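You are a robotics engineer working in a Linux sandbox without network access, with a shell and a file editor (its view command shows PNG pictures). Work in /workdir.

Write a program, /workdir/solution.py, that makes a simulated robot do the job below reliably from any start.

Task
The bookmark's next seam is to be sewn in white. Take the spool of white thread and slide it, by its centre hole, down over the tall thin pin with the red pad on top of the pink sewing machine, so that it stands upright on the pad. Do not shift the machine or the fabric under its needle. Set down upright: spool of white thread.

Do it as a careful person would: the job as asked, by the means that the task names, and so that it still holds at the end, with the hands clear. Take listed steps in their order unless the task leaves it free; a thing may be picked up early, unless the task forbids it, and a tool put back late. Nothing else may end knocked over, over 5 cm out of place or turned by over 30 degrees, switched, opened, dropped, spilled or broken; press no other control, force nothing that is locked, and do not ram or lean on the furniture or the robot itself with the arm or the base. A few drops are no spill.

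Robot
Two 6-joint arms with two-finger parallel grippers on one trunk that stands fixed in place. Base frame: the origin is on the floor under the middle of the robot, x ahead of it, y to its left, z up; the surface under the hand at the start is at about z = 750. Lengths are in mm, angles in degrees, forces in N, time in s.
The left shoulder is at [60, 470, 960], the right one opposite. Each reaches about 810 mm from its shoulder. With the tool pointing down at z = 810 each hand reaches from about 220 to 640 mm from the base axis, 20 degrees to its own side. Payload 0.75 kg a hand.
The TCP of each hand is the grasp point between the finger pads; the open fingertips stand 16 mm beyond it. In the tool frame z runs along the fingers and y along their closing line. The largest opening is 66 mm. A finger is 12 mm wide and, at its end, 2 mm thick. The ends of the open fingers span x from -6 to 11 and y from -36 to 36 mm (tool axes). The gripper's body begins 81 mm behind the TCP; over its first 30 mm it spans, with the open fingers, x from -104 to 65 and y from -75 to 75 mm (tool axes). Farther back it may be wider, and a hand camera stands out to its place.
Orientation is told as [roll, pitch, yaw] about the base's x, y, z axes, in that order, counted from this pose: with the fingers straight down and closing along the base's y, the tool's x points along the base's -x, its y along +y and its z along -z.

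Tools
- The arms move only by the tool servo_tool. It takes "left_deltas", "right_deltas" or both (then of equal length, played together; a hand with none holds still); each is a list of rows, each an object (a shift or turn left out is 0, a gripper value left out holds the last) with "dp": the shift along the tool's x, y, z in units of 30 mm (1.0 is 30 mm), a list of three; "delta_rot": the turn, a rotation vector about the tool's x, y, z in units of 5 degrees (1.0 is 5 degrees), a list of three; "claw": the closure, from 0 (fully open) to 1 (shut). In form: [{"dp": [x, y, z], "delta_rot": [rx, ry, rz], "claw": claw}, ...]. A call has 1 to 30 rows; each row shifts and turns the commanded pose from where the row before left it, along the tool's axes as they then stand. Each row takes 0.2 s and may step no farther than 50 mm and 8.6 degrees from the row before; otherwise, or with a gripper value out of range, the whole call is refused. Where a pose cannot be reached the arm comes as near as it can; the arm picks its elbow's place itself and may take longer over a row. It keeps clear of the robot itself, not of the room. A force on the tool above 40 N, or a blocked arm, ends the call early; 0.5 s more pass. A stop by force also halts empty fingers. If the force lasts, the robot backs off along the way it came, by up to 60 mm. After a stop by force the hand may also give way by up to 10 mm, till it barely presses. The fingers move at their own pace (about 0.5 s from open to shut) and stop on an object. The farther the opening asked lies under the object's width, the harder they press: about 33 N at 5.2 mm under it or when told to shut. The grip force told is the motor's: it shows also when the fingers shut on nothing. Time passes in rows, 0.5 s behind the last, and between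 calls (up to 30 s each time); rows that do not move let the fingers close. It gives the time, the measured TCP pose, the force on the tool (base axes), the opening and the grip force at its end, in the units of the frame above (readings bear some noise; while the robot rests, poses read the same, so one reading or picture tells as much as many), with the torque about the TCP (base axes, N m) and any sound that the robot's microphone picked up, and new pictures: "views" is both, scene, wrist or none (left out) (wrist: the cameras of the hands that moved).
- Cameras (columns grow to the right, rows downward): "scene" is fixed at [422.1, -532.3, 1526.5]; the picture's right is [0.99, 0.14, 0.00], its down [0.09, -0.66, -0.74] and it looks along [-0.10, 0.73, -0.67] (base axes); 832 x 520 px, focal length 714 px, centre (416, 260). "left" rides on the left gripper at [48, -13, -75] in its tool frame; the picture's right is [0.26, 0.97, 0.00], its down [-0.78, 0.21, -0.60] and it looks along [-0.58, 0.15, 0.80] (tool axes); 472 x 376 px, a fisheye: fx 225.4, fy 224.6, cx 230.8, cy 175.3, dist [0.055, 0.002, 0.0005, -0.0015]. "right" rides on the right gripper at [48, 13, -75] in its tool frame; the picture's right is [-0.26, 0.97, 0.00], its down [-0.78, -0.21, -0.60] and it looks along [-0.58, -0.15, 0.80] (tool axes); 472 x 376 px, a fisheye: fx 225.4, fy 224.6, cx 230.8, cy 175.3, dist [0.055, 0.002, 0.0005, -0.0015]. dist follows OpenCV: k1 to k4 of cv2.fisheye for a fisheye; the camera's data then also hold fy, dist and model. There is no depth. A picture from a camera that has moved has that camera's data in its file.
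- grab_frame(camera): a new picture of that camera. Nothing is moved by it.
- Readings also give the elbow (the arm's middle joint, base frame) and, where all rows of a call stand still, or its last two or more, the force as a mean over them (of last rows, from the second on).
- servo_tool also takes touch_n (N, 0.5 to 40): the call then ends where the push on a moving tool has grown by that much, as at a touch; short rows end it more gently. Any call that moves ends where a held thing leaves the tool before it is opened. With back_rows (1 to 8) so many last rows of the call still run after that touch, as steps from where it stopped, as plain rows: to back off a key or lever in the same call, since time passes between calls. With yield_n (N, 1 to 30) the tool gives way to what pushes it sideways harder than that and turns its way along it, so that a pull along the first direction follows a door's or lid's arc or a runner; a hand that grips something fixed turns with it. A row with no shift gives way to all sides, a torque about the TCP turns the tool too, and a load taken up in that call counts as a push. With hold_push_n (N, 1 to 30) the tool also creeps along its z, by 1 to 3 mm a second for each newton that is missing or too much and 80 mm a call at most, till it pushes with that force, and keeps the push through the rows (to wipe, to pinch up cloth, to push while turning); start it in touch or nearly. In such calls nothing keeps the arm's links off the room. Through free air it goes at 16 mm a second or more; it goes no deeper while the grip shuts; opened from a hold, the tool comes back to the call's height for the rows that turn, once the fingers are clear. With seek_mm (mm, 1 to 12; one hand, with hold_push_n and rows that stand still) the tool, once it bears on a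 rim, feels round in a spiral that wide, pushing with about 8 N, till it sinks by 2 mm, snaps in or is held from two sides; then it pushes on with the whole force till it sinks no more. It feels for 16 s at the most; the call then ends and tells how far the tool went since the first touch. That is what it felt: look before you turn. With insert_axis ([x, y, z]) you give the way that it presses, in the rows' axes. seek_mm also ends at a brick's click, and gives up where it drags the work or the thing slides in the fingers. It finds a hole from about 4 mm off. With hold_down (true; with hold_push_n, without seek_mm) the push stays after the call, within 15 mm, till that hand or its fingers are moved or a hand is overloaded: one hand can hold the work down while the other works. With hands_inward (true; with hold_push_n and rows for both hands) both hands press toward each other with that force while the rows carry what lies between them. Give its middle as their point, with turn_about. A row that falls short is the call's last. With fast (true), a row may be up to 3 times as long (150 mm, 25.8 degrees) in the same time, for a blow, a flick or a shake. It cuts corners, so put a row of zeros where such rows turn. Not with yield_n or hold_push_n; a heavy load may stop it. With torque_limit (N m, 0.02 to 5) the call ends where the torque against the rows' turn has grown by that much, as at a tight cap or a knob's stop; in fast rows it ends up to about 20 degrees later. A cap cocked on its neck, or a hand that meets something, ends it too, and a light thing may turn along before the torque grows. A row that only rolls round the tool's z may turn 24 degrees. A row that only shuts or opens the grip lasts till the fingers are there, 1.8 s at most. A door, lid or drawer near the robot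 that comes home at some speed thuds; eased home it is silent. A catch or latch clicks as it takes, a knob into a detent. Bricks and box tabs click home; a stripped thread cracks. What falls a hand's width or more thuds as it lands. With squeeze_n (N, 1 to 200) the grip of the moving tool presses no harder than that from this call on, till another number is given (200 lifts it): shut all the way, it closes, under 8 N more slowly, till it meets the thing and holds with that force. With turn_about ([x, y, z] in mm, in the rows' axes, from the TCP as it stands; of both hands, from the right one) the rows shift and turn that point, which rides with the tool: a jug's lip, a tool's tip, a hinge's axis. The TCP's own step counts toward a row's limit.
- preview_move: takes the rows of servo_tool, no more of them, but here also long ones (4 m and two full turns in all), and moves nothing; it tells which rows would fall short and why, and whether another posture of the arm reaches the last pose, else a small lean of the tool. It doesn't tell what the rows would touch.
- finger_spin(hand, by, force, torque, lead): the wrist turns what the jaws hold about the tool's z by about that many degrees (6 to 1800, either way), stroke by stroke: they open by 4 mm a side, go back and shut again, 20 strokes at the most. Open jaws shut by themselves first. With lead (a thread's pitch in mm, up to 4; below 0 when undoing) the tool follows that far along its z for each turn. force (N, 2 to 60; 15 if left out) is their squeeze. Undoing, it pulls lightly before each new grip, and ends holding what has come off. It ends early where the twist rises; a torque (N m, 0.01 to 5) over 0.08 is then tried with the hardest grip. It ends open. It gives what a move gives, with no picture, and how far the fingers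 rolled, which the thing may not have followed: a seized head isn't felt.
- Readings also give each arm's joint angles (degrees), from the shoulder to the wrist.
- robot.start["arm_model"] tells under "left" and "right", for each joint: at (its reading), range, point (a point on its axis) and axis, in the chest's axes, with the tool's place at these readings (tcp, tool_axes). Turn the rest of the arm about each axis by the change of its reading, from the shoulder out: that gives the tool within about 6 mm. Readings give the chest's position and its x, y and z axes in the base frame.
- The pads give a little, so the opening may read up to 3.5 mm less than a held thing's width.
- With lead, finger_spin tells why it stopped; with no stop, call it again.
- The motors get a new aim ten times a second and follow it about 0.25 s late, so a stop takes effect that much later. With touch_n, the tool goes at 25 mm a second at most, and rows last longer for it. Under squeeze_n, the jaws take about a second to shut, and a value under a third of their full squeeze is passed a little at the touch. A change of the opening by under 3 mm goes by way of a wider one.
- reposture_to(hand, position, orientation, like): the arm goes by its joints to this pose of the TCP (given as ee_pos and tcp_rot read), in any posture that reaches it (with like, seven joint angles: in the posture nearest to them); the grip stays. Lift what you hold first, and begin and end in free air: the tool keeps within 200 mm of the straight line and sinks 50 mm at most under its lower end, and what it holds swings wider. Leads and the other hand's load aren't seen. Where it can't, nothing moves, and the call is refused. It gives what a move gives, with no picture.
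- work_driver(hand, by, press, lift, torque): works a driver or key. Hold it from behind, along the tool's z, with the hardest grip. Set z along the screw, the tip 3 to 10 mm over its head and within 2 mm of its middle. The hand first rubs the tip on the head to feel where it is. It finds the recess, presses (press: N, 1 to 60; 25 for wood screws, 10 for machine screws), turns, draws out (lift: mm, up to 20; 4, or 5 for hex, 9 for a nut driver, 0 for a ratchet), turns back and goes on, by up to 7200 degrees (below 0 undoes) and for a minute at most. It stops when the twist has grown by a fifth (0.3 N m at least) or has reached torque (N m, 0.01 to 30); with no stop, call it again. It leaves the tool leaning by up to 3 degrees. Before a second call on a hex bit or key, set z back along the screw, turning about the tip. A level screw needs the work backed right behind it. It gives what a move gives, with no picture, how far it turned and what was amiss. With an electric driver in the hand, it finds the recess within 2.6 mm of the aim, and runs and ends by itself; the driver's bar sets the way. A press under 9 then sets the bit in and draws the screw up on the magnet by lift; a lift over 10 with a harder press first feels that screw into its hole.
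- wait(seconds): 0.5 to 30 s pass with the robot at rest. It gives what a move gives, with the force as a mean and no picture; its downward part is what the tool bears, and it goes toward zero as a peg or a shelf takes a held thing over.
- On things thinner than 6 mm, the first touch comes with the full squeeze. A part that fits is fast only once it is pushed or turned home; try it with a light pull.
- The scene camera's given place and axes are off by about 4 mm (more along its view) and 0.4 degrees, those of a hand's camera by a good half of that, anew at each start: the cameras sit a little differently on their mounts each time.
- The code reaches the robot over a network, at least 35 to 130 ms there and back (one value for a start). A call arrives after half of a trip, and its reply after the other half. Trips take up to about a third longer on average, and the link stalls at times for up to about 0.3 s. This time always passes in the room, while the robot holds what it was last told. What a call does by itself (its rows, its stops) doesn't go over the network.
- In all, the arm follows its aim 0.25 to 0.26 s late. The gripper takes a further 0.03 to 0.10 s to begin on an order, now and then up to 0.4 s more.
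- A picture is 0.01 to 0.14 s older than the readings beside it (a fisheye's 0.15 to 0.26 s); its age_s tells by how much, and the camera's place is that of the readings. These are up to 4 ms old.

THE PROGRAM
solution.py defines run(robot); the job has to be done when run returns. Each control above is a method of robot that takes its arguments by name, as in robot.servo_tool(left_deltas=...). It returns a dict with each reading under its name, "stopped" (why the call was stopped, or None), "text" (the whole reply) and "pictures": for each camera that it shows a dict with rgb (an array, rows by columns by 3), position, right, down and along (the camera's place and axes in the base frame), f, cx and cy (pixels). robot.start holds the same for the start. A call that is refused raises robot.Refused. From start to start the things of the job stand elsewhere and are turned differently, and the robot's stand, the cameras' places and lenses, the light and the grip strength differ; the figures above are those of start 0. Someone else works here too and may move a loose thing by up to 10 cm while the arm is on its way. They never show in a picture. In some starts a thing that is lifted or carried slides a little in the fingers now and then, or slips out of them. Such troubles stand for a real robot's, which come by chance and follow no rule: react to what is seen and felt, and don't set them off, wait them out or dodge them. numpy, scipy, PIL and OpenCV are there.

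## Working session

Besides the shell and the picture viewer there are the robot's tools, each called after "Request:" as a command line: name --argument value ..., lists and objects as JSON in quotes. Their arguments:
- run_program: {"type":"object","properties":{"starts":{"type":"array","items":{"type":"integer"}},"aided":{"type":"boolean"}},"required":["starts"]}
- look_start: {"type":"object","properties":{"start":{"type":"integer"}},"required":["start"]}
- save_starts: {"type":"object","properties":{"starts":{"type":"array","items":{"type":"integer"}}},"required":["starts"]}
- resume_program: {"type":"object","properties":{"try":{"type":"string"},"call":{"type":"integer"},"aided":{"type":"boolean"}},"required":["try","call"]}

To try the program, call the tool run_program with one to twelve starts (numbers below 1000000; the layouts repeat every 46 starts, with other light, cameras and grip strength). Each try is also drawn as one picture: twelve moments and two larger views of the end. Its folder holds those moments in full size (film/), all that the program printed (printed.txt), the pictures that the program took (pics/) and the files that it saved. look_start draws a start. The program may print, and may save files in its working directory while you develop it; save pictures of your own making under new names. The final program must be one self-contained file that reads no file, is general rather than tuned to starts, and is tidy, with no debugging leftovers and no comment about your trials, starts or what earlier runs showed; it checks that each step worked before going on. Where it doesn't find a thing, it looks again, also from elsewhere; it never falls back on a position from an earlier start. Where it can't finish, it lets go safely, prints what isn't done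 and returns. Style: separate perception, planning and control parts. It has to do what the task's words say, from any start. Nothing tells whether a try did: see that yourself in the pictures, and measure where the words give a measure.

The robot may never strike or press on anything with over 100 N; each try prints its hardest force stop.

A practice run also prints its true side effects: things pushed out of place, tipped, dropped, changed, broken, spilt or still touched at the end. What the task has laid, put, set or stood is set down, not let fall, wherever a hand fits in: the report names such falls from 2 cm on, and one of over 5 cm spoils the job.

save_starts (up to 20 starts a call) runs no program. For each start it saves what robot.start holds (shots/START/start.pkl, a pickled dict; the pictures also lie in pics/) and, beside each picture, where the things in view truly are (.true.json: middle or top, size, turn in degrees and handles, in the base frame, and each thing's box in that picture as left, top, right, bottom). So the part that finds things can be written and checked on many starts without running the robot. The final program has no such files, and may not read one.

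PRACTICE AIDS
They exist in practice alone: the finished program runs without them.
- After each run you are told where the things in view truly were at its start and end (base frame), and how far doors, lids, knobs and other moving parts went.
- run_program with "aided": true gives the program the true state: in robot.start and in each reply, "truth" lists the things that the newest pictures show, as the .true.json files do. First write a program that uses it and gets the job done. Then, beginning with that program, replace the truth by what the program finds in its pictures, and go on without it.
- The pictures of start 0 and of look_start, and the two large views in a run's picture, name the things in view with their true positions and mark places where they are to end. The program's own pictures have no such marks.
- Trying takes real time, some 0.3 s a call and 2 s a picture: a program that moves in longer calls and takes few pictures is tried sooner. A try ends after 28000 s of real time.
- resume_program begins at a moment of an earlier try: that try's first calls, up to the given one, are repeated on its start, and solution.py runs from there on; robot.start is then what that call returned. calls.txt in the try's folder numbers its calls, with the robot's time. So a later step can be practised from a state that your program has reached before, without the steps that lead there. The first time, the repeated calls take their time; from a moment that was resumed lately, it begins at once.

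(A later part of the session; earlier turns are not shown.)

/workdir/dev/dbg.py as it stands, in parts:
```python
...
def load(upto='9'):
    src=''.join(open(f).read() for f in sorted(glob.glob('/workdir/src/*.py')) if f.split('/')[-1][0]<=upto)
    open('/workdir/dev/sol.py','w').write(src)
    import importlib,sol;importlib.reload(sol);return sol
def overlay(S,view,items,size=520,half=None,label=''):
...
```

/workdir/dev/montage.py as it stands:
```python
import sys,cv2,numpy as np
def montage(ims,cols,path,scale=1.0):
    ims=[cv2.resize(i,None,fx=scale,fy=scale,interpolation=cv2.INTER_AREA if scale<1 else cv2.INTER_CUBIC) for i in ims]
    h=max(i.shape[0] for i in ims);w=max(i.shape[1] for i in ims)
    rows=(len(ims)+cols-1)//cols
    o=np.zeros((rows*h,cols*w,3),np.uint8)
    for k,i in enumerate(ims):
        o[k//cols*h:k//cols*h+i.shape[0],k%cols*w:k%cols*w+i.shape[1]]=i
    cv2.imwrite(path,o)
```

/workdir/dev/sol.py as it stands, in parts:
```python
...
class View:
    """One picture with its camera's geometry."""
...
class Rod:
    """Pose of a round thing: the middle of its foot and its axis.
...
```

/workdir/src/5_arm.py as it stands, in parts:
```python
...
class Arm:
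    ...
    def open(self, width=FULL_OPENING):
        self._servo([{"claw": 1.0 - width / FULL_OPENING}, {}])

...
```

```bash
cd /workdir; cat src/6_job.py dev/e4.py dev/tail.py dev/dbg.py; cat runs/007_start9/out.txt | cut -c1-220
```

```text
# ----------------------------------------------------------------------------
# Control: the job
# ----------------------------------------------------------------------------

SQUEEZE = 15.0


class GiveUp(Exception):
    """The job can't be finished."""


class Job:
    def __init__(self, robot):
        self.robot = robot
        self.arms = {name: Arm(robot, name) for name in ("left", "right")}
        self.room = None

    def scene(self):
        return View(self.robot.grab_frame(camera="scene")["pictures"]["scene"])

    def other(self, arm):
        return next(a for a in self.arms.values() if a is not arm)

    def travel(self, arm, goal, step=22.0):
        arm.go(plan_route(arm.kin, self.room, arm.joints, goal, self.other(arm).balls(), arm.opening), step)

    def survey(self):
        first = View(self.robot.start["pictures"]["scene"])
        for arm in self.arms.values():
            arm.reposture(parked(arm.kin))
        for view in (self.scene(), first):
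            pin = find_pin(view)
            if pin is not None:
                self.room = Room(pin.foot, machine_heading(view, pin))
                return find_standing_spool(view) or find_standing_spool(first)
        raise GiveUp("the spool pin was not found")

    def pick(self, grasp, spool):
        """Close in on the spool by sight and grip it; gives a HeldSpool, or None if it is not there."""
        arm = self.arms[grasp.hand]
        arm.open(grasp.opening)
        self.travel(arm, arm.kin.solve(grasp.position(spool, LOOK_BACK), grasp.rotation()))
        view = arm.view()
        spool = find_standing_spool(view, spool.foot)
        note("look", spool, spool=spool, view=view)  #DBG
        if spool is None:
            return None
        for back in (70.0, 35.0, 0.0, 0.0, 0.0):
            miss = grasp.position(spool) - arm.position
            if np.linalg.norm(miss) < 2.5:
                break
            arm.reach(grasp.position(spool, back), grasp.rotation())
            view = arm.view()
            sight = spool.foot - view.eye
            spool = track(view, spool_outline, spool, [spread(2.0, 2.0, sight, 3.0), spread(5.0, 3.0, sight, 6.0)])
            note("near", spool, spool=spool, view=view, miss=grasp.position(spool) - arm.position)  #DBG
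            if spool.quality < 0.35:
                return None
        arm.shut(SQUEEZE)
        held = HeldSpool(view, spool)
        arm.reach(arm.position + 40.0 * UP, arm.rotation)
        view = arm.view()
        held.update(view)
        note("held", held.rod, spool=held.rod, view=view, slid=held.slid)  #DBG
        return held

    def fetch(self):
        spool = self.survey()
        for _ in range(4):
            grasp = plan_grasp({n: a.kin for n, a in self.arms.items()}, self.room, spool)
            note("grasp", spool, grasp=grasp)  #DBG
            held = self.pick(grasp, spool)
            if held is not None:
                return grasp, held
            arm = self.arms[grasp.hand]
            arm.reach(arm.position + 60 * UP - 30 * arm.rotation[:, 2], arm.rotation)
            self.travel(arm, parked(arm.kin))
            spool = find_standing_spool(self.scene())

    def shift_spool(self, arm, held, offset, height, step=8.0):
        """Move the spool upright to that height over the pin's tip."""
        jacobian = arm.kin.jacobian(arm.joints, held.rod.foot)
        wanted = np.r_[height * UP - offset.foot, np.degrees(np.cross(offset.axis, UP))[:2], 0.0]
        weights = np.array([1, 1, 1, 1, 1, 0.1])
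        arm.go([arm.joints + np.linalg.solve(jacobian.T * weights ** 2 @ jacobian + 1e-3 * np.eye(6),
                                             jacobian.T * weights ** 2 @ wanted)], step)

    def bring(self, grasp, held):
        arm = self.arms[grasp.hand]
        watcher = self.other(arm)
        self.travel(arm, over_pin(arm.kin, self.room, grasp.lean, PIN_LENGTH + GRIP_HEIGHT + 22.0, 45.0))
        self.travel(watcher, plan_watch(watcher.kin, self.room, arm.kin, grasp.lean))
        gauge = PinGauge(held, self.room.pad)
        measure = lambda: gauge.measure(arm.view(), {"watch": watcher.view(), "scene": self.scene()})
        for height in (12.0, 8.0, 8.0):
            self.shift_spool(arm, held, measure(), height)
        return arm, gauge, measure


def run(robot):
    job=Job(robot)
    grasp,held=job.fetch()
    arm,gauge,measure=job.bring(grasp,held)
    o=measure()
    job.shift_spool(arm,held,o,12.0)
    for j,st,n in ((0,.04,14),(3,.1,18),(5,.15,10),(4,-.1,18),(2,-.12,18),(1,-.2,20)):
        for sg in (1,-1):
            for i in range(n):
                q=arm.aim.copy();q[j]+=sg*st;arm.follow([q])
                if i%4==1 and j in (0,3,4): gauge.measure(arm.view(),{})
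import pickle as _pk, sys as _sys, time as _time
np.set_printoptions(suppress=True,precision=2,linewidth=220)
_LOG=[];_OUT=open('out.txt','w',buffering=1);_T=[0,0];_TRUTH=[None]
def note(tag,rod,**k):
    s=f'[{_T[1]}|{_T[0]:.0f}] {tag}'
    if tag=='arm':
        a=k['arm'];r=k['reply']
        s+=f" {a.name} p{a.position} q{a.joints} err{a.joints-a.aim} F{r[a.name+'_wrist_force']} w{a.opening} {r['stopped'] or ''}"
        k={}
    if rod is not None:
        s+=f' {rod.foot} lean{np.degrees(rod.axis[:2])}'
        if rod.cov is not None: s+=f' sd{np.sqrt(np.diag(rod.cov))*[1,1,1,57,57]}'
    for n,v in k.items():
        if isinstance(v,Rod): s+=f' {n}.q={v.quality:.2f}'
        elif isinstance(v,float): s+=f' {n}={v:.2f}'
        elif n!='view': s+=f' {n}={v}'
    if tag in('fused','held','near','look') and _TRUTH[0]: s+=f' TRUE {_TRUTH[0]}'
    _OUT.write(s+'\n')
    d=lambda r:None if r is None else (r.foot,r.axis,r.cov,r.quality)
    _LOG.append({'tag':tag,'call':_T[1],'rod':d(rod),'truth':_TRUTH[0],'pic':getattr(k.get('view'),'_pic',None),**{n:d(k[n]) for n in('pin','spool') if n in k}})
_vi=View.__init__
def _vinit(self,p): _vi(self,p);self._pic=p
View.__init__=_vinit
class _Proxy:
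    def __init__(s,r): s._r=r;s.start=r.start;s.Refused=r.Refused;s.rec=[('start',{},r.start)]
    def __getattr__(s,n):
        def f(**k):
            try: r=getattr(s._r,n)(**k)
            except s.Refused as e: _OUT.write(f'REFUSED {n} {e}\n');s.rec.append((n,k,str(e)));_T[1]+=1;raise
            _T[0]=r.get('t',_T[0]);_T[1]+=1;s.rec.append((n,k,r))
            for t in r.get('truth') or []:
                if t['name']=='spool of white thread': _TRUTH[0]=(t['centre'],t['tilt'])
            return r
        return f
_run=run
def run(robot):
    p=_Proxy(robot);t0=_time.time()
    try: _run(p)
    finally:
        _pk.dump({'log':_LOG,'rec':p.rec},open('log.pkl','wb'));_OUT.write(f'real {_time.time()-t0:.0f}s cpu {_time.process_time():.0f}s\n')
import sys,glob,pickle,time,json
sys.path.insert(0,'/workdir/dev')
from montage import montage
import numpy as np,cv2
np.set_printoptions(suppress=True,precision=2,linewidth=200)
def load(upto='9'):
    src=''.join(open(f).read() for f in sorted(glob.glob('/workdir/src/*.py')) if f.split('/')[-1][0]<=upto)
    open('/workdir/dev/sol.py','w').write(src)
    import importlib,sol;importlib.reload(sol);return sol
def overlay(S,view,items,size=520,half=None,label=''):
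    cs=[S.Contours(view,o(r,view)) for o,r in items]
    P=np.concatenate([c.pixels.reshape(-1,2) for c in cs])
    if len(P)==0: return np.zeros((size,size,3),np.uint8)
    mid=(P.min(0)+P.max(0))/2;half=half or max((P.max(0)-P.min(0)).max()/2+8,20)
    k=size/(2*half);sg=-1 if view.dist is not None else 1
    M=np.array([[sg*k,0,size/2-sg*k*mid[0]],[0,sg*k,size/2-sg*k*mid[1]]])
    im=cv2.warpAffine(view.rgb[:,:,::-1].astype(np.uint8),M,(size,size),flags=cv2.INTER_CUBIC)
    for c in cs:
        for seg,kind in zip(c.pixels,c.kind):
            for p in seg[::2]@M[:,:2].T+M[:,2]:
                cv2.circle(im,(int(p[0]*16),int(p[1]*16)),18,[(0,200,0),(0,200,255),(255,255,0),(255,0,255)][kind],-1,cv2.LINE_AA,4)
    cv2.putText(im,label,(4,16),0,0.5,(0,0,255),1,cv2.LINE_AA)
    return im
[1|2] arm left p[ 334.4  368.4 1114.3] q[-20.5 -23.9 105.2   0.3  80.3  -0.7] err[-0.5   1.32 -0.24  0.3   0.52 -0.7 ] F[9.6, -4.8, 9.4] w66.0 
[2|3] arm right p[ 334.8 -368.9 1114.1] q[ 20.1 -23.8 105.2   0.1  80.3  -0.1] err[ 0.1   1.43 -0.26  0.1   0.53 -0.1 ] F[10.1, 4.2, 9.4] w66.0 
[3|3] grasp [317.26 -70.2  749.94] lean[-0.22  0.04] sd[1.58 2.04 2.8  0.35 0.36] grasp=Grasp(hand='left', lean=50.0, azimuth=np.float64(-64.51775239081424), opening=66.0, cost=np.float64(0.0004280783327089921))
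[4|6] arm left p[ 333.9  369.3 1113.2] q[-20.4 -24.1 105.5   0.3  80.2  -0.6] err[-0.4   1.12  0.06  0.3   0.42 -0.6 ] F[7.5, -3.3, 6.2] w66.0 
[5|11] arm left p[280.6  10.1 865.8] q[-64.3  20.3 118.7   1.2  -9.1  -1.2] err[ 0.38  0.44 -0.16  1.67  0.22 -1.56] F[1.9, -3.9, 6.8] w66.0 
[6|11] look [308.39 -75.71 748.7 ] lean[-1.09 -0.18] sd[0.43 0.83 0.59 0.48 0.67] spool.q=0.96 TRUE ([317.0, -69.0, 771.0], 0)
[7|14] arm left p[284.9 -27.8 831. ] q[-65.8  30.  110.3  -1.2 -10.3   0.9] err[ 0.23  0.35  0.81  0.48  0.49 -0.43] F[-4.1, 13.6, 6.6] w66.0 
[8|14] near [310.73 -80.09 766.7 ] lean[-2.79 -4.23] sd[1.86 3.1  0.8  1.03 0.84] spool.q=0.13 miss=[ 24.56 -54.21 -38.41] TRUE ([362.0, -41.0, 771.0], 0)
[9|17] arm left p[273.9  -7.5 913.2] q[-65.9  15.8 113.7   1.6   0.5  -1.6] err[ 0.13  2.18 -0.48  3.28  0.49 -3.03] F[6.3, -14.5, -5.8] w66.0 
[10|22] arm left p[ 330.   369.6 1124.9] q[-20.1 -26.4 105.8  -0.4  79.1   0.2] err[-0.25  1.13  1.21  0.05 -0.52 -0.18] F[0.5, -1.4, -9.6] w66.0 
[11|22] grasp [362.5  -44.44 751.25] lean[0.07 0.34] sd[1.4  2.12 2.79 0.35 0.36] grasp=Grasp(hand='left', lean=50.0, azimuth=np.float64(-59.52689420723587), opening=66.0, cost=np.float64(0.0005478059808388025))
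[12|24] arm left p[ 329.9  369.6 1125.6] q[-20.1 -26.5 105.7  -0.5  79.2   0.2] err[-0.25  1.03  1.11 -0.05 -0.42 -0.18] F[1.4, -0.6, -7.0] w66.0 
[13|30] arm left p[315.   31.1 869.2] q[-59.9  19.5 119.1  -0.7  -8.5   0.7] err[-0.14  0.1  -0.18 -0.47  0.61  0.35] F[0.9, -4.9, 5.7] w66.0 
[14|31] arm left p[314.6  31.1 868.5] q[-59.9  19.6 119.2  -0.2  -8.7   0.3] err[-0.14  0.2  -0.08  0.03  0.41 -0.05] F[1.5, -4.7, 5.6] w66.0 
[15|31] look [354.34 -48.67 748.74] lean[-0.95 -0.42] sd[0.52 0.82 0.6  0.53 0.65] spool.q=0.94 TRUE ([362.0, -41.0, 771.0], 0)
[16|33] arm left p[327.7  -3.7 831.7] q[-60.7  29.6 110.8  -2.8 -10.5   2.7] err[ 0.01  0.22  0.71 -0.4   0.74  0.65] F[-5.8, 12.4, 6.1] w66.0 
[17|33] near [354.87 -49.62 748.4 ] lean[-1.15  0.12] sd[0.34 0.47 0.34 0.43 0.51] spool.q=0.62 miss=[ 26.65 -45.87 -57.31] TRUE ([362.0, -41.0, 771.0], 0)
[18|35] arm left p[341.5 -27.3 801.2] q[-60.7  37.4 103.7  -3.2 -11.2   2.5] err[ 0.01  0.58  0.68  0.59  0.36 -0.64] F[-6.5, 12.7, 6.9] w66.0 
[19|35] near [354.54 -49.43 748.56] lean[-1.32  0.  ] sd[0.22 0.29 0.13 0.32 0.38] spool.q=0.70 miss=[ 12.44 -22.13 -26.65] TRUE ([362.0, -41.0, 771.0], 0)
[20|37] arm left p[354.3 -49.5 774.2] q[-60.7  44.3  96.   -4.1 -10.4   3.4] err[ 0.01  0.54  0.75 -0.13 -0.38  0.06] F[-7.8, 15.6, 6.5] w66.0 
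[21|37] near [354.99 -49.29 747.85] lean[-0.5  -0.79] sd[0.17 0.22 0.13 0.53 0.66] spool.q=0.58 miss=[ 0.46 -0.15 -0.35] TRUE ([362.0, -41.0, 771.0], 0)
[22|40] arm left p[352.9 -50.1 773.3] q[-60.8  44.4  95.8  -4.3  -9.8   3.8] err[-0.09  0.64  0.55 -0.33  0.22  0.46] F[-7.7, 13.5, 6.4] w23.9 
[23|42] arm left p[350.8 -48.2 804.6] q[-60.7  39.6  96.8  -0.1  -5.2  -0.1] err[ 0.01  2.77 -0.11  4.29 -0.19 -4.24] F[5.6, -13.8, -11.0] w23.9 
[24|42] held [352.66 -47.27 779.79] lean[-0.14 -1.58] sd[0.15 0.17 0.11 0.47 0.57] spool.q=0.68 slid=[ 1.65  0.69  1.17 -0.    0.  ] TRUE ([359.0, -40.0, 802.0], 1)
[25|48] arm left p[ 488.    84.7 1054.7] q[-41.9  13.5  87.   -0.5  29.5  -0.1] err[-0.26  2.4   0.06  0.17  0.17 -0.  ] F[13.5, -12.2, 2.2] w23.9 
[26|53] arm right p[ 460.8  -14.9 1037.4] q[48.7 19.3 83.  -0.4 25.5  0.2] err[-0.12  0.39  0.57  0.    0.64 -0.1 ] F[-10.1, -12.3, -1.5] w66.0 
[29|53]   hand [-31.03  29.97  25.64] lean[ 2.45 -0.88] sd[1.77 1.27 2.6  1.88 1.34] pin.q=0.71 spool.q=0.58
[29|53]   watch [-28.29  38.57  23.07] lean[0.3  2.77] sd[2.43 3.07 0.81 1.71 2.07] pin.q=0.49 spool.q=0.43 chi=10.80
[29|53]   scene [-34.41  41.3   17.52] lean[ 1.85 -0.12] sd[ 3.38 10.86  6.82  0.81  1.69] pin.q=0.77 spool.q=0.66 chi=11.35
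[29|53] fused [-31.87  31.39  23.82] lean[1.06 1.08] sd[0.38 0.46 0.52 0.53 0.6 ] TRUE ([491.0, 91.0, 1052.0], 1)
[30|57] arm left p[ 517.4   55.  1038. ] q[-42.4  22.2  77.1   0.9  30.7   0.1] err[ 0.12  0.34  1.22  0.1  -0.41 -0.13] F[-15.9, 14.3, -6.5] w23.9 
[33|57]   hand [-0.67 -0.88  7.  ] lean[ 1.42 -2.93] sd[1.36 0.9  0.96 1.66 1.13] pin.q=0.62 spool.q=0.59
[33|57]   watch [4.79 8.92 6.89] lean[-1.   -1.14] sd[2.52 2.29 0.68 1.85 1.66] pin.q=0.46 spool.q=0.45 chi=21.65
[33|57]   scene [-3.63  9.91  2.54] lean[ 0.93 -1.66] sd[ 2.9  10.33  7.02  0.75  1.69] pin.q=0.79 spool.q=0.62 chi=33.16
[33|57] fused [-2.34  0.77  8.33] lean[ 0.6  -1.64] sd[0.26 0.24 0.29 0.48 0.48] TRUE ([520.0, 61.0, 1036.0], 0)
[34|59] arm left p[ 520.9   55.1 1037.1] q[-42.   22.2  78.1  -0.3  28.2   0.2] err[-0.14  2.59 -0.23 -0.17  0.31 -0.02] F[16.4, -15.3, 3.3] w23.9 
[37|59]   hand [ 3.24 -1.2   5.88] lean[ 1.3  -1.02] sd[1.33 0.88 0.75 1.59 1.08] pin.q=0.61 spool.q=0.61
[37|59]   watch [9.07 8.73 5.66] lean[-1.58  0.7 ] sd[2.49 2.23 0.65 1.81 1.58] pin.q=0.51 spool.q=0.48 chi=24.27
[37|59]   scene [0.24 9.81 1.26] lean[0.53 0.11] sd[ 2.83 10.31  7.    0.74  1.69] pin.q=0.79 spool.q=0.64 chi=34.73
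[37|59] fused [1.45 0.58 7.03] lean[0.08 0.59] sd[0.26 0.23 0.26 0.47 0.47] TRUE ([524.0, 62.0, 1035.0], 2)
[38|62] arm left p[ 518.4   54.  1038.7] q[-42.2  22.2  77.6  -0.6  29.2   1.5] err[ 0.13  2.59  0.84 -0.65  0.01  0.63] F[2.0, -1.0, -6.3] w23.9 
[41|62]   hand [ 0.77 -2.52  7.28] lean[ 1.07 -1.9 ] sd[1.32 0.89 0.49 1.48 1.03] pin.q=0.60 spool.q=0.62
[41|62]   watch [2.28 2.39 7.97] lean[-1.94  0.62] sd[2.36 2.11 0.54 1.74 1.54] pin.q=0.46 spool.q=0.30 chi=13.71
[41|62]   scene [-1.01  5.51  5.31] lean[-0.22 -0.59] sd[ 2.86 10.25  6.94  0.74  1.69] pin.q=0.79 spool.q=0.61 chi=36.40
[41|62] fused [-0.57 -1.06  8.47] lean[-0.86  0.25] sd[0.25 0.22 0.22 0.44 0.43] TRUE ([522.0, 60.0, 1036.0], 1)
[42|64] arm left p[ 519.    54.2 1041.5] q[-42.   22.5  76.1  -0.9  31.5   1.1] err[-0.19  0.54  0.79  0.16  0.17 -0.16] F[-16.6, 13.9, -5.6] w23.9 
[43|65] arm left p[ 519.8   54.5 1041.9] q[-41.9  22.5  75.9  -1.1  31.7   1.3] err[-0.13  0.54  0.59 -0.04  0.37  0.04] F[-14.9, 12.2, -5.3] w23.9 
[44|66] arm left p[ 520.2   54.2 1042.3] q[-41.9  22.5  75.9  -1.1  31.5   1.4] err[-0.17  0.54  0.59 -0.04  0.17  0.14] F[-7.1, 4.7, -0.3] w23.9 
[45|66]   hand [ 2.83 -0.68 12.33] lean[ 3.86 -1.35] sd[1.33 0.9  0.5  1.46 1.02] pin.q=0.61 spool.q=0.59
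[45|66] fused [ 2.83 -0.68 12.33] lean[ 3.86 -1.35] sd[1.33 0.9  0.5  1.46 1.02] TRUE ([523.0, 61.0, 1040.0], 1)
[46|68] arm left p[ 520.7   54.7 1042.3] q[-41.8  22.6  75.8  -1.2  31.5   1.5] err[-0.11  0.64  0.49 -0.14  0.17  0.24] F[-6.0, 4.6, 0.8] w23.9 
[47|68] arm left p[ 521.4   55.5 1042.2] q[-41.7  22.6  75.8  -1.4  31.5   1.8] err[-0.05  0.64  0.49 -0.34  0.17  0.54] F[-6.5, 3.9, 0.7] w23.9 
< truncated lines 226-369 >
...-1.2  29.5   1.3] err[ 0.01  1.04  0.69 -0.14 -0.23  0.04] F[1.1, -2.8, 2.5] w23.9 
[170|176]   hand [ 8.18 -2.88 10.96] lean[3.48 0.49] sd[1.45 1.   0.67 1.48 1.04] pin.q=0.63 spool.q=0.60
[170|176] fused [ 8.18 -2.88 10.96] lean[3.48 0.49] sd[1.45 1.   0.67 1.48 1.04] TRUE ([528.0, 59.0, 1039.0], 2)
[171|178] arm left p[ 524.6   52.5 1041.6] q[-41.8  23.   76.   -1.2  29.5   1.3] err[ 0.01  1.04  0.69 -0.14 -0.33  0.04] F[2.4, -1.5, 2.8] w23.9 
[172|179] arm left p[ 524.9   52.8 1041.5] q[-41.8  23.   76.   -0.9  29.4   1.2] err[ 0.01  1.04  0.69  0.16 -0.53 -0.06] F[2.8, -1.1, 0.6] w23.9 
[173|180] arm left p[ 524.8   52.7 1041.5] q[-41.8  23.   76.1  -0.9  29.4   1.2] err[ 0.01  1.04  0.79  0.16 -0.63 -0.06] F[4.1, -2.8, 3.4] w23.9 
[174|181] arm left p[ 523.7   53.6 1040.1] q[-41.8  23.   76.   -0.9  30.1   1.2] err[ 0.01  1.04  0.69  0.16 -0.03 -0.06] F[-11.4, 9.2, -4.9] w23.9 
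[175|181]   hand [ 7.34 -1.67  9.29] lean[ 3.97 -0.35] sd[1.39 0.94 0.58 1.47 1.02] pin.q=0.62 spool.q=0.62
[175|181] fused [ 7.34 -1.67  9.29] lean[ 3.97 -0.35] sd[1.39 0.94 0.58 1.47 1.02] TRUE ([527.0, 60.0, 1038.0], 2)
[176|182] arm left p[ 523.8   53.5 1040.3] q[-41.8  23.   76.   -0.9  30.1   1.2] err[ 0.01  1.04  0.69  0.16 -0.13 -0.06] F[0.9, -0.8, 0.6] w23.9 
[177|183] arm left p[ 523.7   53.5 1040.3] q[-41.8  23.   76.   -0.9  30.1   1.2] err[ 0.01  1.04  0.69  0.16 -0.23 -0.06] F[0.8, -1.4, 1.2] w23.9 
[178|184] arm left p[ 523.7   53.5 1040.2] q[-41.8  23.   76.   -0.9  30.1   1.2] err[ 0.01  1.04  0.69  0.16 -0.33 -0.06] F[0.7, -1.1, 0.4] w23.9 
[179|185] arm left p[ 523.6   53.4 1040.1] q[-41.8  23.   76.   -0.9  30.1   1.2] err[ 0.01  1.04  0.69  0.16 -0.43 -0.06] F[0.9, -1.0, 0.4] w23.9 
[180|185]   hand [ 7.42 -2.03  9.29] lean[ 4.07 -0.44] sd[1.38 0.93 0.56 1.46 1.02] pin.q=0.68 spool.q=0.61
[180|185] fused [ 7.42 -2.03  9.29] lean[ 4.07 -0.44] sd[1.38 0.93 0.56 1.46 1.02] TRUE ([527.0, 60.0, 1038.0], 2)
[181|186] arm left p[ 523.6   53.4 1040.1] q[-41.8  23.   76.   -1.   30.1   1.2] err[ 0.01  1.04  0.69  0.06 -0.53 -0.06] F[0.3, -1.0, 0.2] w23.9 
[182|188] arm left p[ 523.5   54.6 1038.8] q[-41.8  23.   76.   -0.5  30.5   1. ] err[ 0.01  1.04  0.69  0.56 -0.23 -0.26] F[-2.0, 3.9, -2.9] w23.9 
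[183|188] arm left p[ 523.5   54.5 1038.9] q[-41.8  23.   76.   -0.5  30.5   1. ] err[ 0.01  1.04  0.69  0.56 -0.33 -0.26] F[-1.6, 1.6, -1.8] w23.9 
[184|189] arm left p[ 523.    54.3 1038.6] q[-41.8  23.   76.   -0.8  30.7   1. ] err[ 0.01  1.04  0.69  0.26 -0.23 -0.26] F[-1.3, 1.9, -2.5] w23.9 
[185|189]   hand [ 6.1  -0.72  8.  ] lean[ 4.13 -0.65] sd[1.32 0.88 0.51 1.46 1.02] pin.q=0.68 spool.q=0.59
[185|189] fused [ 6.1  -0.72  8.  ] lean[ 4.13 -0.65] sd[1.32 0.88 0.51 1.46 1.02] TRUE ([526.0, 61.0, 1036.0], 1)
[186|191] arm left p[ 522.8   54.1 1038.7] q[-41.8  23.   76.   -0.8  30.7   1. ] err[ 0.01  1.04  0.69  0.26 -0.33 -0.26] F[2.1, -1.1, 0.7] w23.9 
[187|192] arm left p[ 522.8   54.1 1038.7] q[-41.8  23.   76.   -0.8  30.7   1. ] err[ 0.01  1.04  0.69  0.26 -0.43 -0.26] F[1.3, -1.1, 2.2] w23.9 
[188|193] arm left p[ 522.7   54.1 1038.6] q[-41.8  23.   76.   -0.8  30.7   1. ] err[ 0.01  1.04  0.69  0.26 -0.53 -0.26] F[2.1, -1.7, 0.9] w23.9 
[189|194] arm left p[ 521.4   55.2 1036.6] q[-41.8  23.   76.   -0.9  31.4   1. ] err[ 0.01  1.04  0.69  0.16  0.07 -0.26] F[-6.7, 5.2, -4.9] w23.9 
[190|194]   hand [4.23 0.35 6.1 ] lean[ 4.74 -0.96] sd[1.32 0.88 0.63 1.49 1.03] pin.q=0.63 spool.q=0.60
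[190|194] fused [4.23 0.35 6.1 ] lean[ 4.74 -0.96] sd[1.32 0.88 0.63 1.49 1.03] TRUE ([524.0, 61.0, 1034.0], 1)
[191|195] arm left p[ 521.4   55.2 1036.8] q[-41.8  23.   76.   -0.9  31.4   1. ] err[ 0.01  1.04  0.81  0.16  0.07 -0.26] F[-0.4, -0.2, -0.7] w23.9 
[192|196] arm left p[ 521.5   55.1 1037.1] q[-41.8  23.   75.9  -0.9  31.4   1. ] err[ 0.01  1.04  0.83  0.16  0.07 -0.26] F[-7.8, 8.0, -3.7] w23.9 
[193|197] arm left p[ 521.6   54.6 1037.7] q[-41.8  23.   75.8  -0.9  31.4   1. ] err[ 0.01  1.04  0.85  0.16  0.07 -0.26] F[-11.8, 10.6, -6.7] w23.9 
[194|198] arm left p[ 522.    54.5 1039.3] q[-41.8  23.   75.6  -0.9  31.5   1. ] err[ 0.01  1.04  0.77  0.16  0.17 -0.26] F[-12.6, 11.5, -7.0] w23.9 
[195|199] arm left p[ 522.4   54.1 1040.3] q[-41.8  23.   75.5  -0.9  31.6   1. ] err[ 0.01  1.04  0.79  0.16  0.27 -0.26] F[-7.7, 6.8, -3.7] w23.9 
[196|200] arm left p[ 522.4   54.  1040.8] q[-41.8  23.   75.4  -0.9  31.6   1. ] err[ 0.01  1.04  0.81  0.16  0.27 -0.26] F[-7.8, 6.0, -5.1] w23.9 
[197|201] arm left p[ 522.5   53.9 1041.2] q[-41.8  23.   75.3  -0.9  31.6   1. ] err[ 0.01  1.04  0.83  0.16  0.27 -0.26] F[-8.1, 8.1, -5.7] w23.9 
[198|202] arm left p[ 522.9   53.5 1042.5] q[-41.8  23.   75.1  -0.9  31.6   1. ] err[ 0.01  1.04  0.75  0.16  0.27 -0.26] F[-11.3, 11.5, -7.3] w23.9 
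[199|203] arm left p[ 523.    53.3 1042.9] q[-41.8  23.   75.   -0.9  31.6   1. ] err[ 0.01  1.04  0.77  0.16  0.27 -0.26] F[-10.2, 9.5, -6.4] w23.9 
[200|204] arm left p[ 523.4   52.6 1045.2] q[-41.8  23.   74.8  -0.9  31.7   1. ] err[ 0.01  1.04  0.69  0.16  0.37 -0.26] F[-9.9, 9.1, -4.7] w23.9 
[201|205] arm left p[ 523.8   52.7 1046.3] q[-41.8  23.   74.6  -0.9  31.7   1. ] err[ 0.01  1.04  0.61  0.16  0.37 -0.26] F[-10.2, 8.9, -4.9] w23.9 
[202|206] arm left p[ 524.2   52.3 1047.4] q[-41.8  23.   74.4  -0.9  31.7   1. ] err[ 0.01  1.04  0.53  0.16  0.37 -0.26] F[-13.0, 11.7, -6.6] w23.9 
[203|207] arm left p[ 524.4   52.  1048.7] q[-41.8  23.   74.3  -0.9  31.7   1. ] err[ 0.01  1.04  0.55  0.16  0.37 -0.26] F[-12.7, 11.5, -7.3] w23.9 
[204|208] arm left p[ 524.9   51.4 1050.3] q[-41.8  23.   74.   -0.9  31.8   1. ] err[ 0.01  1.04  0.37  0.16  0.47 -0.26] F[-7.7, 7.0, -2.3] w23.9 
[205|209] arm left p[ 525.1   51.3 1051.6] q[-41.8  23.1  73.9  -0.9  31.8   1. ] err[ 0.01  1.14  0.39  0.16  0.47 -0.26] F[-13.3, 11.7, -7.2] w23.9 
[206|210] arm left p[ 525.3   51.1 1052. ] q[-41.9  23.1  73.8  -0.8  31.7   1. ] err[-0.09  1.14  0.41  0.26  0.37 -0.26] F[-8.2, 7.7, -1.9] w23.9 
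[207|211] arm left p[ 525.6   50.8 1052.4] q[-41.8  23.1  73.8  -0.9  31.7   1. ] err[ 0.01  1.14  0.53  0.16  0.37 -0.26] F[-9.5, 6.8, -4.5] w23.9 
[208|212] arm left p[ 525.7   50.8 1052.9] q[-41.8  23.1  73.7  -0.9  31.7   1.1] err[ 0.01  1.14  0.55  0.16  0.37 -0.16] F[-7.0, 4.3, -2.2] w23.9 
[209|213] arm left p[ 525.9   50.6 1053.3] q[-41.8  23.1  73.7  -0.9  31.7   1.1] err[ 0.01  1.14  0.43  0.16  0.37 -0.16] F[-2.3, 3.2, 0.3] w23.9 
[210|214] arm left p[ 526.    50.4 1053.6] q[-41.8  23.1  73.7  -0.9  31.6   1.1] err[ 0.01  1.14  0.31  0.16  0.27 -0.16] F[-1.9, 2.2, -0.2] w23.9 
[211|215] arm left p[ 526.5   50.3 1054.7] q[-41.8  23.1  73.7  -0.9  31.2   1. ] err[ 0.01  1.14  0.19  0.16 -0.13 -0.26] F[6.4, -6.5, 5.6] w23.9 
[212|216] arm left p[ 526.9   50.9 1053.4] q[-41.8  23.1  73.8  -0.5  31.3   0.9] err[ 0.01  1.14  0.17  0.56 -0.03 -0.36] F[0.0, -0.4, -0.8] w23.9 
[213|217] arm left p[ 526.9   50.9 1053.1] q[-41.8  23.1  73.8  -0.5  31.3   0.9] err[ 0.01  1.14  0.05  0.56 -0.03 -0.36] F[8.1, -6.9, 5.6] w23.9 
[214|218] arm left p[ 526.5   50.9 1053. ] q[-41.9  23.1  73.9  -0.5  31.3   0.9] err[-0.09  1.14  0.03  0.56 -0.03 -0.36] F[7.0, -5.8, 5.2] w23.9 
[215|219] arm left p[ 526.1   51.2 1052. ] q[-41.9  23.1  73.9  -0.6  31.4   0.9] err[-0.09  1.14 -0.09  0.46  0.07 -0.36] F[3.2, -3.2, 2.6] w23.9 
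[216|220] arm left p[ 526.    51.2 1051.6] q[-41.9  23.1  73.9  -0.6  31.4   0.9] err[-0.09  1.14 -0.21  0.46  0.07 -0.36] F[6.4, -6.7, 5.2] w23.9 
[217|221] arm left p[ 525.1   51.7 1047.7] q[-41.9  23.1  74.5  -0.6  31.2   0.9] err[-0.09  1.14  0.27  0.46 -0.13 -0.36] F[9.3, -9.4, 5.2] w23.9 
[218|222] arm left p[ 524.9   51.8 1046.4] q[-41.9  23.1  74.8  -0.6  31.    0.9] err[-0.09  1.14  0.45  0.46 -0.33 -0.36] F[8.9, -8.5, 5.4] w23.9 
[219|222] arm left p[ 524.1   52.5 1044.9] q[-41.9  23.1  74.8  -0.7  31.4   0.9] err[-0.09  1.14  0.33  0.36  0.07 -0.36] F[-2.2, 2.1, -2.3] w23.9 
[220|224] arm left p[ 524.1   52.5 1044.9] q[-41.9  23.1  74.8  -0.7  31.4   0.9] err[-0.09  1.14  0.21  0.36  0.07 -0.36] F[-2.1, 1.5, -2.4] w23.9 
[221|224] arm left p[ 523.9   52.4 1044.7] q[-41.9  23.1  74.8  -0.9  31.4   0.9] err[-0.09  1.14  0.09  0.16  0.07 -0.36] F[7.1, -7.2, 5.2] w23.9 
[222|225] arm left p[ 523.6   52.8 1043.6] q[-41.9  23.1  75.   -0.9  31.3   0.9] err[-0.09  1.14  0.17  0.16 -0.03 -0.36] F[7.7, -8.4, 5.6] w23.9 
[223|226] arm left p[ 523.4   52.9 1042.3] q[-41.8  23.1  75.3  -0.9  31.    0.9] err[ 0.01  1.14  0.35  0.16 -0.33 -0.36] F[8.3, -7.6, 5.8] w23.9 
[224|227] arm left p[ 523.6   53.3 1041.8] q[-41.8  23.1  75.3  -0.6  31.    0.9] err[ 0.01  1.14  0.23  0.46 -0.33 -0.36] F[1.6, -0.8, 1.4] w23.9 
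[225|228] arm left p[ 523.7   53.5 1041.4] q[-41.8  23.1  75.4  -0.5  31.    0.9] err[ 0.01  1.14  0.21  0.56 -0.33 -0.36] F[5.6, -4.6, 4.0] w23.9 
[226|229] arm left p[ 523.1   53.6 1040.1] q[-41.8  23.1  75.5  -0.7  31.1   0.9] err[ 0.01  1.14  0.19  0.36 -0.23 -0.36] F[5.2, -6.0, 2.5] w23.9 
[227|230] arm left p[ 522.6   54.1 1039. ] q[-41.8  23.1  75.5  -0.7  31.4   0.9] err[ 0.01  1.34  0.19  0.36  0.07 -0.36] F[-0.4, 0.5, -1.7] w23.9 
[228|231] arm left p[ 522.8   53.8 1039.4] q[-41.9  23.1  75.6  -0.7  31.2   0.9] err[-0.09  1.54  0.29  0.36 -0.13 -0.36] F[10.5, -10.0, 5.7] w23.9 
[229|232] arm left p[ 522.7   54.  1038.9] q[-41.9  23.1  75.6  -0.7  31.2   0.9] err[-0.09  1.74  0.29  0.36 -0.13 -0.36] F[11.0, -9.7, 3.2] w23.9 
[230|233] arm left p[ 522.4   54.2 1038.6] q[-41.9  23.1  75.7  -0.7  31.3   0.9] err[-0.09  1.94  0.39  0.36 -0.03 -0.36] F[6.4, -5.0, -1.8] w23.9 
[231|234] arm left p[ 522.3   54.2 1038.6] q[-41.9  23.   75.7  -0.7  31.3   0.9] err[-0.09  2.04  0.39  0.36 -0.03 -0.36] F[14.4, -12.0, 2.8] w23.9 
[232|235] arm left p[ 522.2   54.3 1038.7] q[-41.9  23.   75.7  -0.7  31.3   0.9] err[-0.09  2.24  0.39  0.36 -0.03 -0.36] F[7.4, -7.5, -1.6] w23.9 
[233|236] arm left p[ 521.4   54.8 1038.2] q[-41.9  23.   75.7  -0.7  31.7   0.9] err[-0.09  2.44  0.39  0.36  0.37 -0.36] F[5.1, -6.3, -4.1] w23.9 
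[234|237] arm left p[ 521.7   55.2 1038.5] q[-41.9  23.   75.7  -0.5  31.7   0.8] err[-0.09  2.64  0.39  0.56  0.37 -0.46] F[9.5, -7.8, -1.8] w23.9 
[235|238] arm left p[ 521.3   54.3 1041.4] q[-41.9  22.8  75.7  -0.9  31.4   0.9] err[-0.09  2.64  0.39  0.16  0.07 -0.36] F[8.6, -10.2, -2.1] w23.9 
[236|239] arm left p[ 521.1   54.5 1043.3] q[-41.9  22.6  75.7  -0.9  31.4   1. ] err[-0.09  2.64  0.39  0.16  0.07 -0.26] F[8.5, -7.9, -2.2] w23.9 
[237|240] arm left p[ 520.8   55.2 1044.6] q[-41.8  22.4  75.7  -0.7  31.7   1. ] err[ 0.01  2.64  0.39  0.36  0.37 -0.26] F[5.5, -4.9, -5.9] w23.9 
[238|241] arm left p[ 520.9   55.5 1047.2] q[-41.9  22.2  75.7  -0.6  31.6   1. ] err[-0.09  2.64  0.39  0.46  0.27 -0.26] F[10.1, -7.8, -1.3] w23.9 
[239|242] arm left p[ 520.7   55.8 1049.6] q[-41.9  22.   75.7  -0.6  31.6   1. ] err[-0.09  2.64  0.39  0.46  0.27 -0.26] F[5.9, -5.2, -4.5] w23.9 
[240|243] arm left p[ 520.5   55.7 1052.7] q[-41.8  21.7  75.7  -1.3  31.5   1.3] err[ 0.01  2.54  0.39 -0.24  0.17  0.04] F[9.2, -8.8, -1.8] w23.9 
[241|244] arm left p[ 520.5   56.2 1053.6] q[-41.8  21.6  75.7  -1.1  31.6   1.3] err[ 0.01  2.64  0.39 -0.04  0.27  0.04] F[6.0, -4.4, -4.6] w23.9 
[242|245] arm left p[ 520.2   56.3 1057.3] q[-41.8  21.3  75.7  -1.1  31.5   1.3] err[ 0.01  2.54  0.39 -0.04  0.17  0.04] F[13.1, -9.9, 1.4] w23.9 
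[243|246] arm left p[ 519.9   56.4 1058.4] q[-41.8  21.2  75.7  -1.   31.5   1.3] err[0.01 2.64 0.39 0.06 0.17 0.04] F[7.0, -4.6, -4.7] w23.9 
[244|247] arm left p[ 519.7   56.7 1060.8] q[-41.8  21.   75.7  -1.   31.5   1.3] err[0.01 2.64 0.39 0.06 0.17 0.04] F[12.8, -10.4, 0.6] w23.9 
[245|248] arm left p[ 519.7   57.  1064.5] q[-41.8  20.7  75.7  -0.9  31.4   1.2] err[ 0.01  2.54  0.39  0.16  0.07 -0.06] F[9.6, -7.8, -1.6] w23.9 
[246|249] arm left p[ 519.3   57.1 1066.1] q[-41.8  20.5  75.7  -1.   31.4   1.2] err[ 0.01  2.54  0.39  0.06  0.07 -0.06] F[10.8, -9.7, -2.3] w23.9 
[247|250] arm left p[ 519.1   57.1 1066.3] q[-41.8  20.5  75.7  -1.1  31.4   1.2] err[ 0.01  2.34  0.39 -0.04  0.07 -0.06] F[10.4, -10.3, 1.5] w23.9 
[248|251] arm left p[ 519.4   57.  1067.1] q[-41.8  20.4  75.7  -1.1  31.1   1.2] err[ 0.01  2.04  0.39 -0.04 -0.23 -0.06] F[16.3, -13.9, 5.3] w23.9 
[249|252] arm left p[ 518.6   57.2 1066.5] q[-41.8  20.4  75.7  -1.1  31.4   1.2] err[ 0.01  1.84  0.39 -0.04  0.07 -0.06] F[2.9, -1.3, -3.0] w23.9 
[250|253] arm left p[ 518.6   57.2 1066.6] q[-41.8  20.4  75.8  -1.1  31.4   1.2] err[ 0.01  1.64  0.49 -0.04  0.07 -0.06] F[7.1, -7.0, 2.7] w23.9 
[251|254] arm left p[ 518.6   57.3 1066.7] q[-41.8  20.4  75.8  -1.1  31.4   1.2] err[ 0.01  1.44  0.49 -0.04  0.07 -0.06] F[-0.6, -0.2, -1.3] w23.9 
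[252|255] arm left p[ 519.2   57.4 1067.3] q[-41.8  20.4  75.8  -1.   31.2   1.2] err[ 0.01  1.24  0.49  0.06 -0.13 -0.06] F[1.6, -0.6, -0.9] w23.9 
[253|256] arm left p[ 519.1   57.7 1066.9] q[-41.8  20.4  75.8  -0.9  31.3   1.1] err[ 0.01  1.04  0.49  0.16 -0.03 -0.16] F[6.8, -5.6, 4.5] w23.9 
[254|257] arm left p[ 518.7   57.3 1066.4] q[-41.8  20.4  75.8  -1.1  31.3   1.2] err[ 0.01  0.84  0.49 -0.04 -0.03 -0.06] F[-5.3, 3.9, -2.0] w23.9 
[255|258] arm left p[ 518.7   57.3 1066.2] q[-41.8  20.4  75.8  -1.2  31.4   1.2] err[ 0.01  0.64  0.49 -0.14  0.07 -0.06] F[-0.8, -0.5, 2.7] w23.9 
[256|258] arm left p[ 519.1   57.8 1066.1] q[-41.8  20.4  75.8  -0.8  31.4   1.1] err[ 0.01  0.44  0.49  0.26  0.07 -0.16] F[-5.6, 5.8, -0.5] w23.9 
[257|260] arm left p[ 519.6   57.4 1066.4] q[-41.8  20.4  75.8  -0.8  31.1   1.1] err[ 0.01  0.24  0.49  0.26 -0.23 -0.16] F[1.1, -0.1, 5.3] w23.9 
[258|260] arm left p[ 519.7   57.2 1064.1] q[-41.8  20.6  75.8  -0.8  31.1   1. ] err[ 0.01  0.24  0.49  0.26 -0.23 -0.26] F[-3.9, 3.6, 1.7] w23.9 
[259|261] arm left p[ 520.1   56.8 1061.7] q[-41.8  20.9  75.9  -0.8  31.1   1. ] err[ 0.01  0.34  0.59  0.26 -0.23 -0.26] F[-3.4, 3.4, 0.5] w23.9 
[260|262] arm left p[ 520.2   56.7 1059.8] q[-41.8  21.   75.9  -0.8  31.1   1. ] err[ 0.01  0.24  0.59  0.26 -0.23 -0.26] F[-0.1, -0.9, 4.6] w23.9 
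[261|264] arm left p[ 520.5   56.4 1057. ] q[-41.8  21.3  75.9  -0.8  31.1   1. ] err[ 0.01  0.34  0.59  0.26 -0.23 -0.26] F[-4.8, 4.1, -0.2] w23.9 
[262|264] arm left p[ 520.5   56.3 1056.1] q[-41.8  21.4  75.9  -0.8  31.1   1. ] err[ 0.01  0.24  0.59  0.26 -0.23 -0.26] F[-0.1, 0.9, 5.6] w23.9 
[263|266] arm left p[ 520.9   55.8 1051.3] q[-41.8  21.8  75.9  -0.8  31.1   0.9] err[ 0.01  0.44  0.59  0.26 -0.23 -0.36] F[-8.2, 8.9, -2.5] w23.9 
[264|266] arm left p[ 521.3   55.7 1048.8] q[-41.8  22.   75.9  -0.8  31.1   0.9] err[ 0.01  0.44  0.59  0.26 -0.23 -0.36] F[-3.6, 3.6, 2.5] w23.9 
[265|267] arm left p[ 520.    54.6 1046.4] q[-41.8  22.2  75.9  -1.6  31.4   1.8] err[ 0.01  0.44  0.59 -0.54  0.07  0.54] F[-9.2, 7.3, -2.2] w23.9 
[266|268] arm left p[ 520.3   54.3 1043.2] q[-41.8  22.5  75.9  -1.7  31.4   1.9] err[ 0.01  0.54  0.59 -0.64  0.07  0.64] F[-7.0, 4.6, 0.3] w23.9 
real 318s cpu 23s
```

```bash
cd /workdir; cat dev/montage.py | head -30; cat > dev/w1.py <<'EOF'
from dbg import *
S=load('2')
L=pickle.load(open('/workdir/runs/007_start9/log.pkl','rb'))['log']
ims=[]
for e in L:
    if e['call'] in (37,41) and e['pic'] is not None:
        v=S.View(e['pic']);pin=S.Rod(*e['pin']);sp=S.Rod(*e['spool'])
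        ims.append(overlay(S,v,[(S.pin_outline,pin),(S.spool_outline,sp)],size=560,label=e['tag']))
        print(e['tag'],pin.foot,np.degrees(pin.axis[:2]),sp.foot,np.linalg.norm(pin.foot-v.eye),v.eye)
cv2.imwrite('/workdir/view/a.png',np.vstack([np.hstack(ims[:3]),np.hstack(ims[3:6])]))
EOF
cd dev; python w1.py; cat ../shots/9/pics/000_scene.true.json | head -60
```

```text
import sys,cv2,numpy as np
def montage(ims,cols,path,scale=1.0):
    ims=[cv2.resize(i,None,fx=scale,fy=scale,interpolation=cv2.INTER_AREA if scale<1 else cv2.INTER_CUBIC) for i in ims]
    h=max(i.shape[0] for i in ims);w=max(i.shape[1] for i in ims)
    rows=(len(ims)+cols-1)//cols
    o=np.zeros((rows*h,cols*w,3),np.uint8)
    for k,i in enumerate(ims):
        o[k//cols*h:k//cols*h+i.shape[0],k%cols*w:k%cols*w+i.shape[1]]=i
    cv2.imwrite(path,o)
  hand [521.4   56.49 966.81] [-2.01  1.04] [ 523.07   56.11 1011.79] 119.33779396546194 [ 447.   105.2 1046.4]
  watch [522.19  47.93 956.53] [ 4.41 -0.63] [ 534.68   56.17 1000.45] 197.30869000862995 [ 392.9  -71.8 1045.3]
  scene [521.62  58.23 967.35] [-0.24  0.23] [ 521.69   68.2  1007.57] 783.763650569781 [ 689.6 -544.7 1439.1]
  hand [521.59  56.66 967.36] [-1.93  1.08] [ 520.8    55.01 1013.67] 121.45176106322255 [ 445.5  104.9 1048.8]
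  watch [522.12  47.7  956.64] [ 4.31 -0.55] [ 527.92   49.64 1003.32] 196.88774808248192 [ 393.   -71.6 1045.3]
  scene [521.4   59.01 966.73] [-0.27  0.25] [ 520.18   64.7  1011.01] 784.7841779325888 [ 689.6 -544.7 1439.1]
{"time_s": 0.0, "things": [{"name": "spool of white thread", "centre": [317.0, -69.0, 771.0], "size": [26.0, 26.0, 42.0], "yaw": 102.0, "tilt": 0, "foot_top_z": [750.0, 792.0], "box": [361, 429, 383, 469]}, {"name": "spool pin", "top": [522.0, 60.0, 969.0], "size": [27.0, 27.0], "yaw": -90.0}, {"name": "thread tension knob", "centre": [466.0, 100.0, 924.0], "handles": [[467.0, 100.0, 923.0]], "moves": "turns", "axis": [0.99, 0.0, -0.17], "pivot": [485.0, 100.0, 920.0], "now": 135.0, "shut_open": [0.0, 270.0], "box": [547, 311, 565, 330]}, {"name": "spindle cap", "centre": [467.0, 51.0, 925.0], "size": [14.0, 14.0, 4.0], "yaw": -90.0, "tilt": 80, "foot_top_z": [918.0, 933.0], "box": [534, 335, 543, 348]}, {"name": "top thread bobbin", "centre": [475.0, 51.0, 924.0], "size": [20.0, 20.0, 11.0], "yaw": -90.0, "tilt": 80, "foot_top_z": [912.0, 935.0], "box": [536, 335, 551, 352]}, {"name": "sewing light button", "centre": [485.0, 8.0, 930.0], "handles": [[481.0, 8.0, 931.0]], "moves": "slides", "axis": [0.99, 0.0, -0.17], "now": -0.0, "shut_open": [0.0, 2.0]}, {"name": "bobbin winder spindle", "centre": [522.0, 18.0, 974.0], "moves": "turns", "axis": [0.0, 0.0, 1.0], "pivot": [522.0, 18.0, 968.0], "now": -0.0, "shut_open": [0.0, 360.0], "box": [574, 332, 583, 348]}, {"name": "handwheel", "centre": [516.0, -43.0, 908.0], "handles": [[516.0, -43.0, 908.0]], "moves": "turns", "axis": [0.0, -1.0, 0.0], "pivot": [516.0, -35.0, 908.0], "now": -0.0, "shut_open": [0.0, 360.0], "box": [518, 397, 567, 443]}, {"name": "start and stop button", "centre": [471.0, 0.0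, 854.0], "handles": [[468.0, 0.0, 855.0]], "moves": "slides", "axis": [0.99, 0.0, -0.17], "now": -0.0, "shut_open": [0.0, 2.0]}, {"name": "sewing machine", "centre": [514.0, 79.0, 879.0], "size": [228.0, 115.0, 258.0], "yaw": -90.0, "tilt": 0, "foot_top_z": [750.0, 1008.0], "box": [490, 284, 637, 520]}, {"name": "bobbin cover", "centre": [484.0, 130.0, 802.0], "handles": [[465.0, 130.0, 802.0]], "moves": "slides", "axis": [-1.0, 0.0, 0.0], "now": 0.0, "shut_open": [0.0, 34.0]}, {"name": "lint brush", "centre": [441.0, -116.0, 754.0], "size": [92.0, 12.0, 8.0], "yaw": -82.0, "tilt": 0, "foot_top_z": [750.0, 758.0], "box": [441, 500, 457, 520]}, {"name": "presser foot lever", "centre": [558.0, 127.0, 859.0], "handles": [[560.0, 127.0, 852.0]], "moves": "turns", "axis": [0.0, -1.0, 0.0], "pivot": [551.0, 127.0, 877.0], "now": -0.0, "shut_open": [0.0, 75.0], "box": [624, 361, 635, 388]}, {"name": "presser foot", "centre": [525.0, 129.0, 820.0], "moves": "slides", "axis": [0.0, 0.0, 1.0], "now": 0.5, "shut_open": [0.0, 7.0], "box": [595, 384, 609, 406]}, {"name": "dotted fabric piece", "centre": [511.0, 164.0, 802.0], "corners": [[555.0, 123.0, 804.0], [554.0, 204.0, 790.0], [467.0, 205.0, 795.0], [467.0, 123.0, 804.0]], "top_z": 806.0, "own_corners": [[467.0, 205.0, 795.0], [467.0, 123.0, 804.0], [555.0, 123.0, 804.0], [554.0, 204.0, 790.0]], "lies_open": 0.96, "box": [603, 374, 637, 411]}, {"name": "floral fabric piece", "centre": [512.0, 165.0, 800.0], "corners": [[556.0, 124.0, 803.0], [556.0, 205.0, 789.0], [468.0, 204.0, 788.0], [468.0, 124.0, 803.0]], "top_z": 805.0, "own_corners": [[468.0, 204.0, 788.0], [468.0, 124.0, 803.0], [556.0, 124.0, 803.0], [556.0, 205.0, 789.0]], "lies_open": 0.98, "box": [614, 383, 638, 411]}]}
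```

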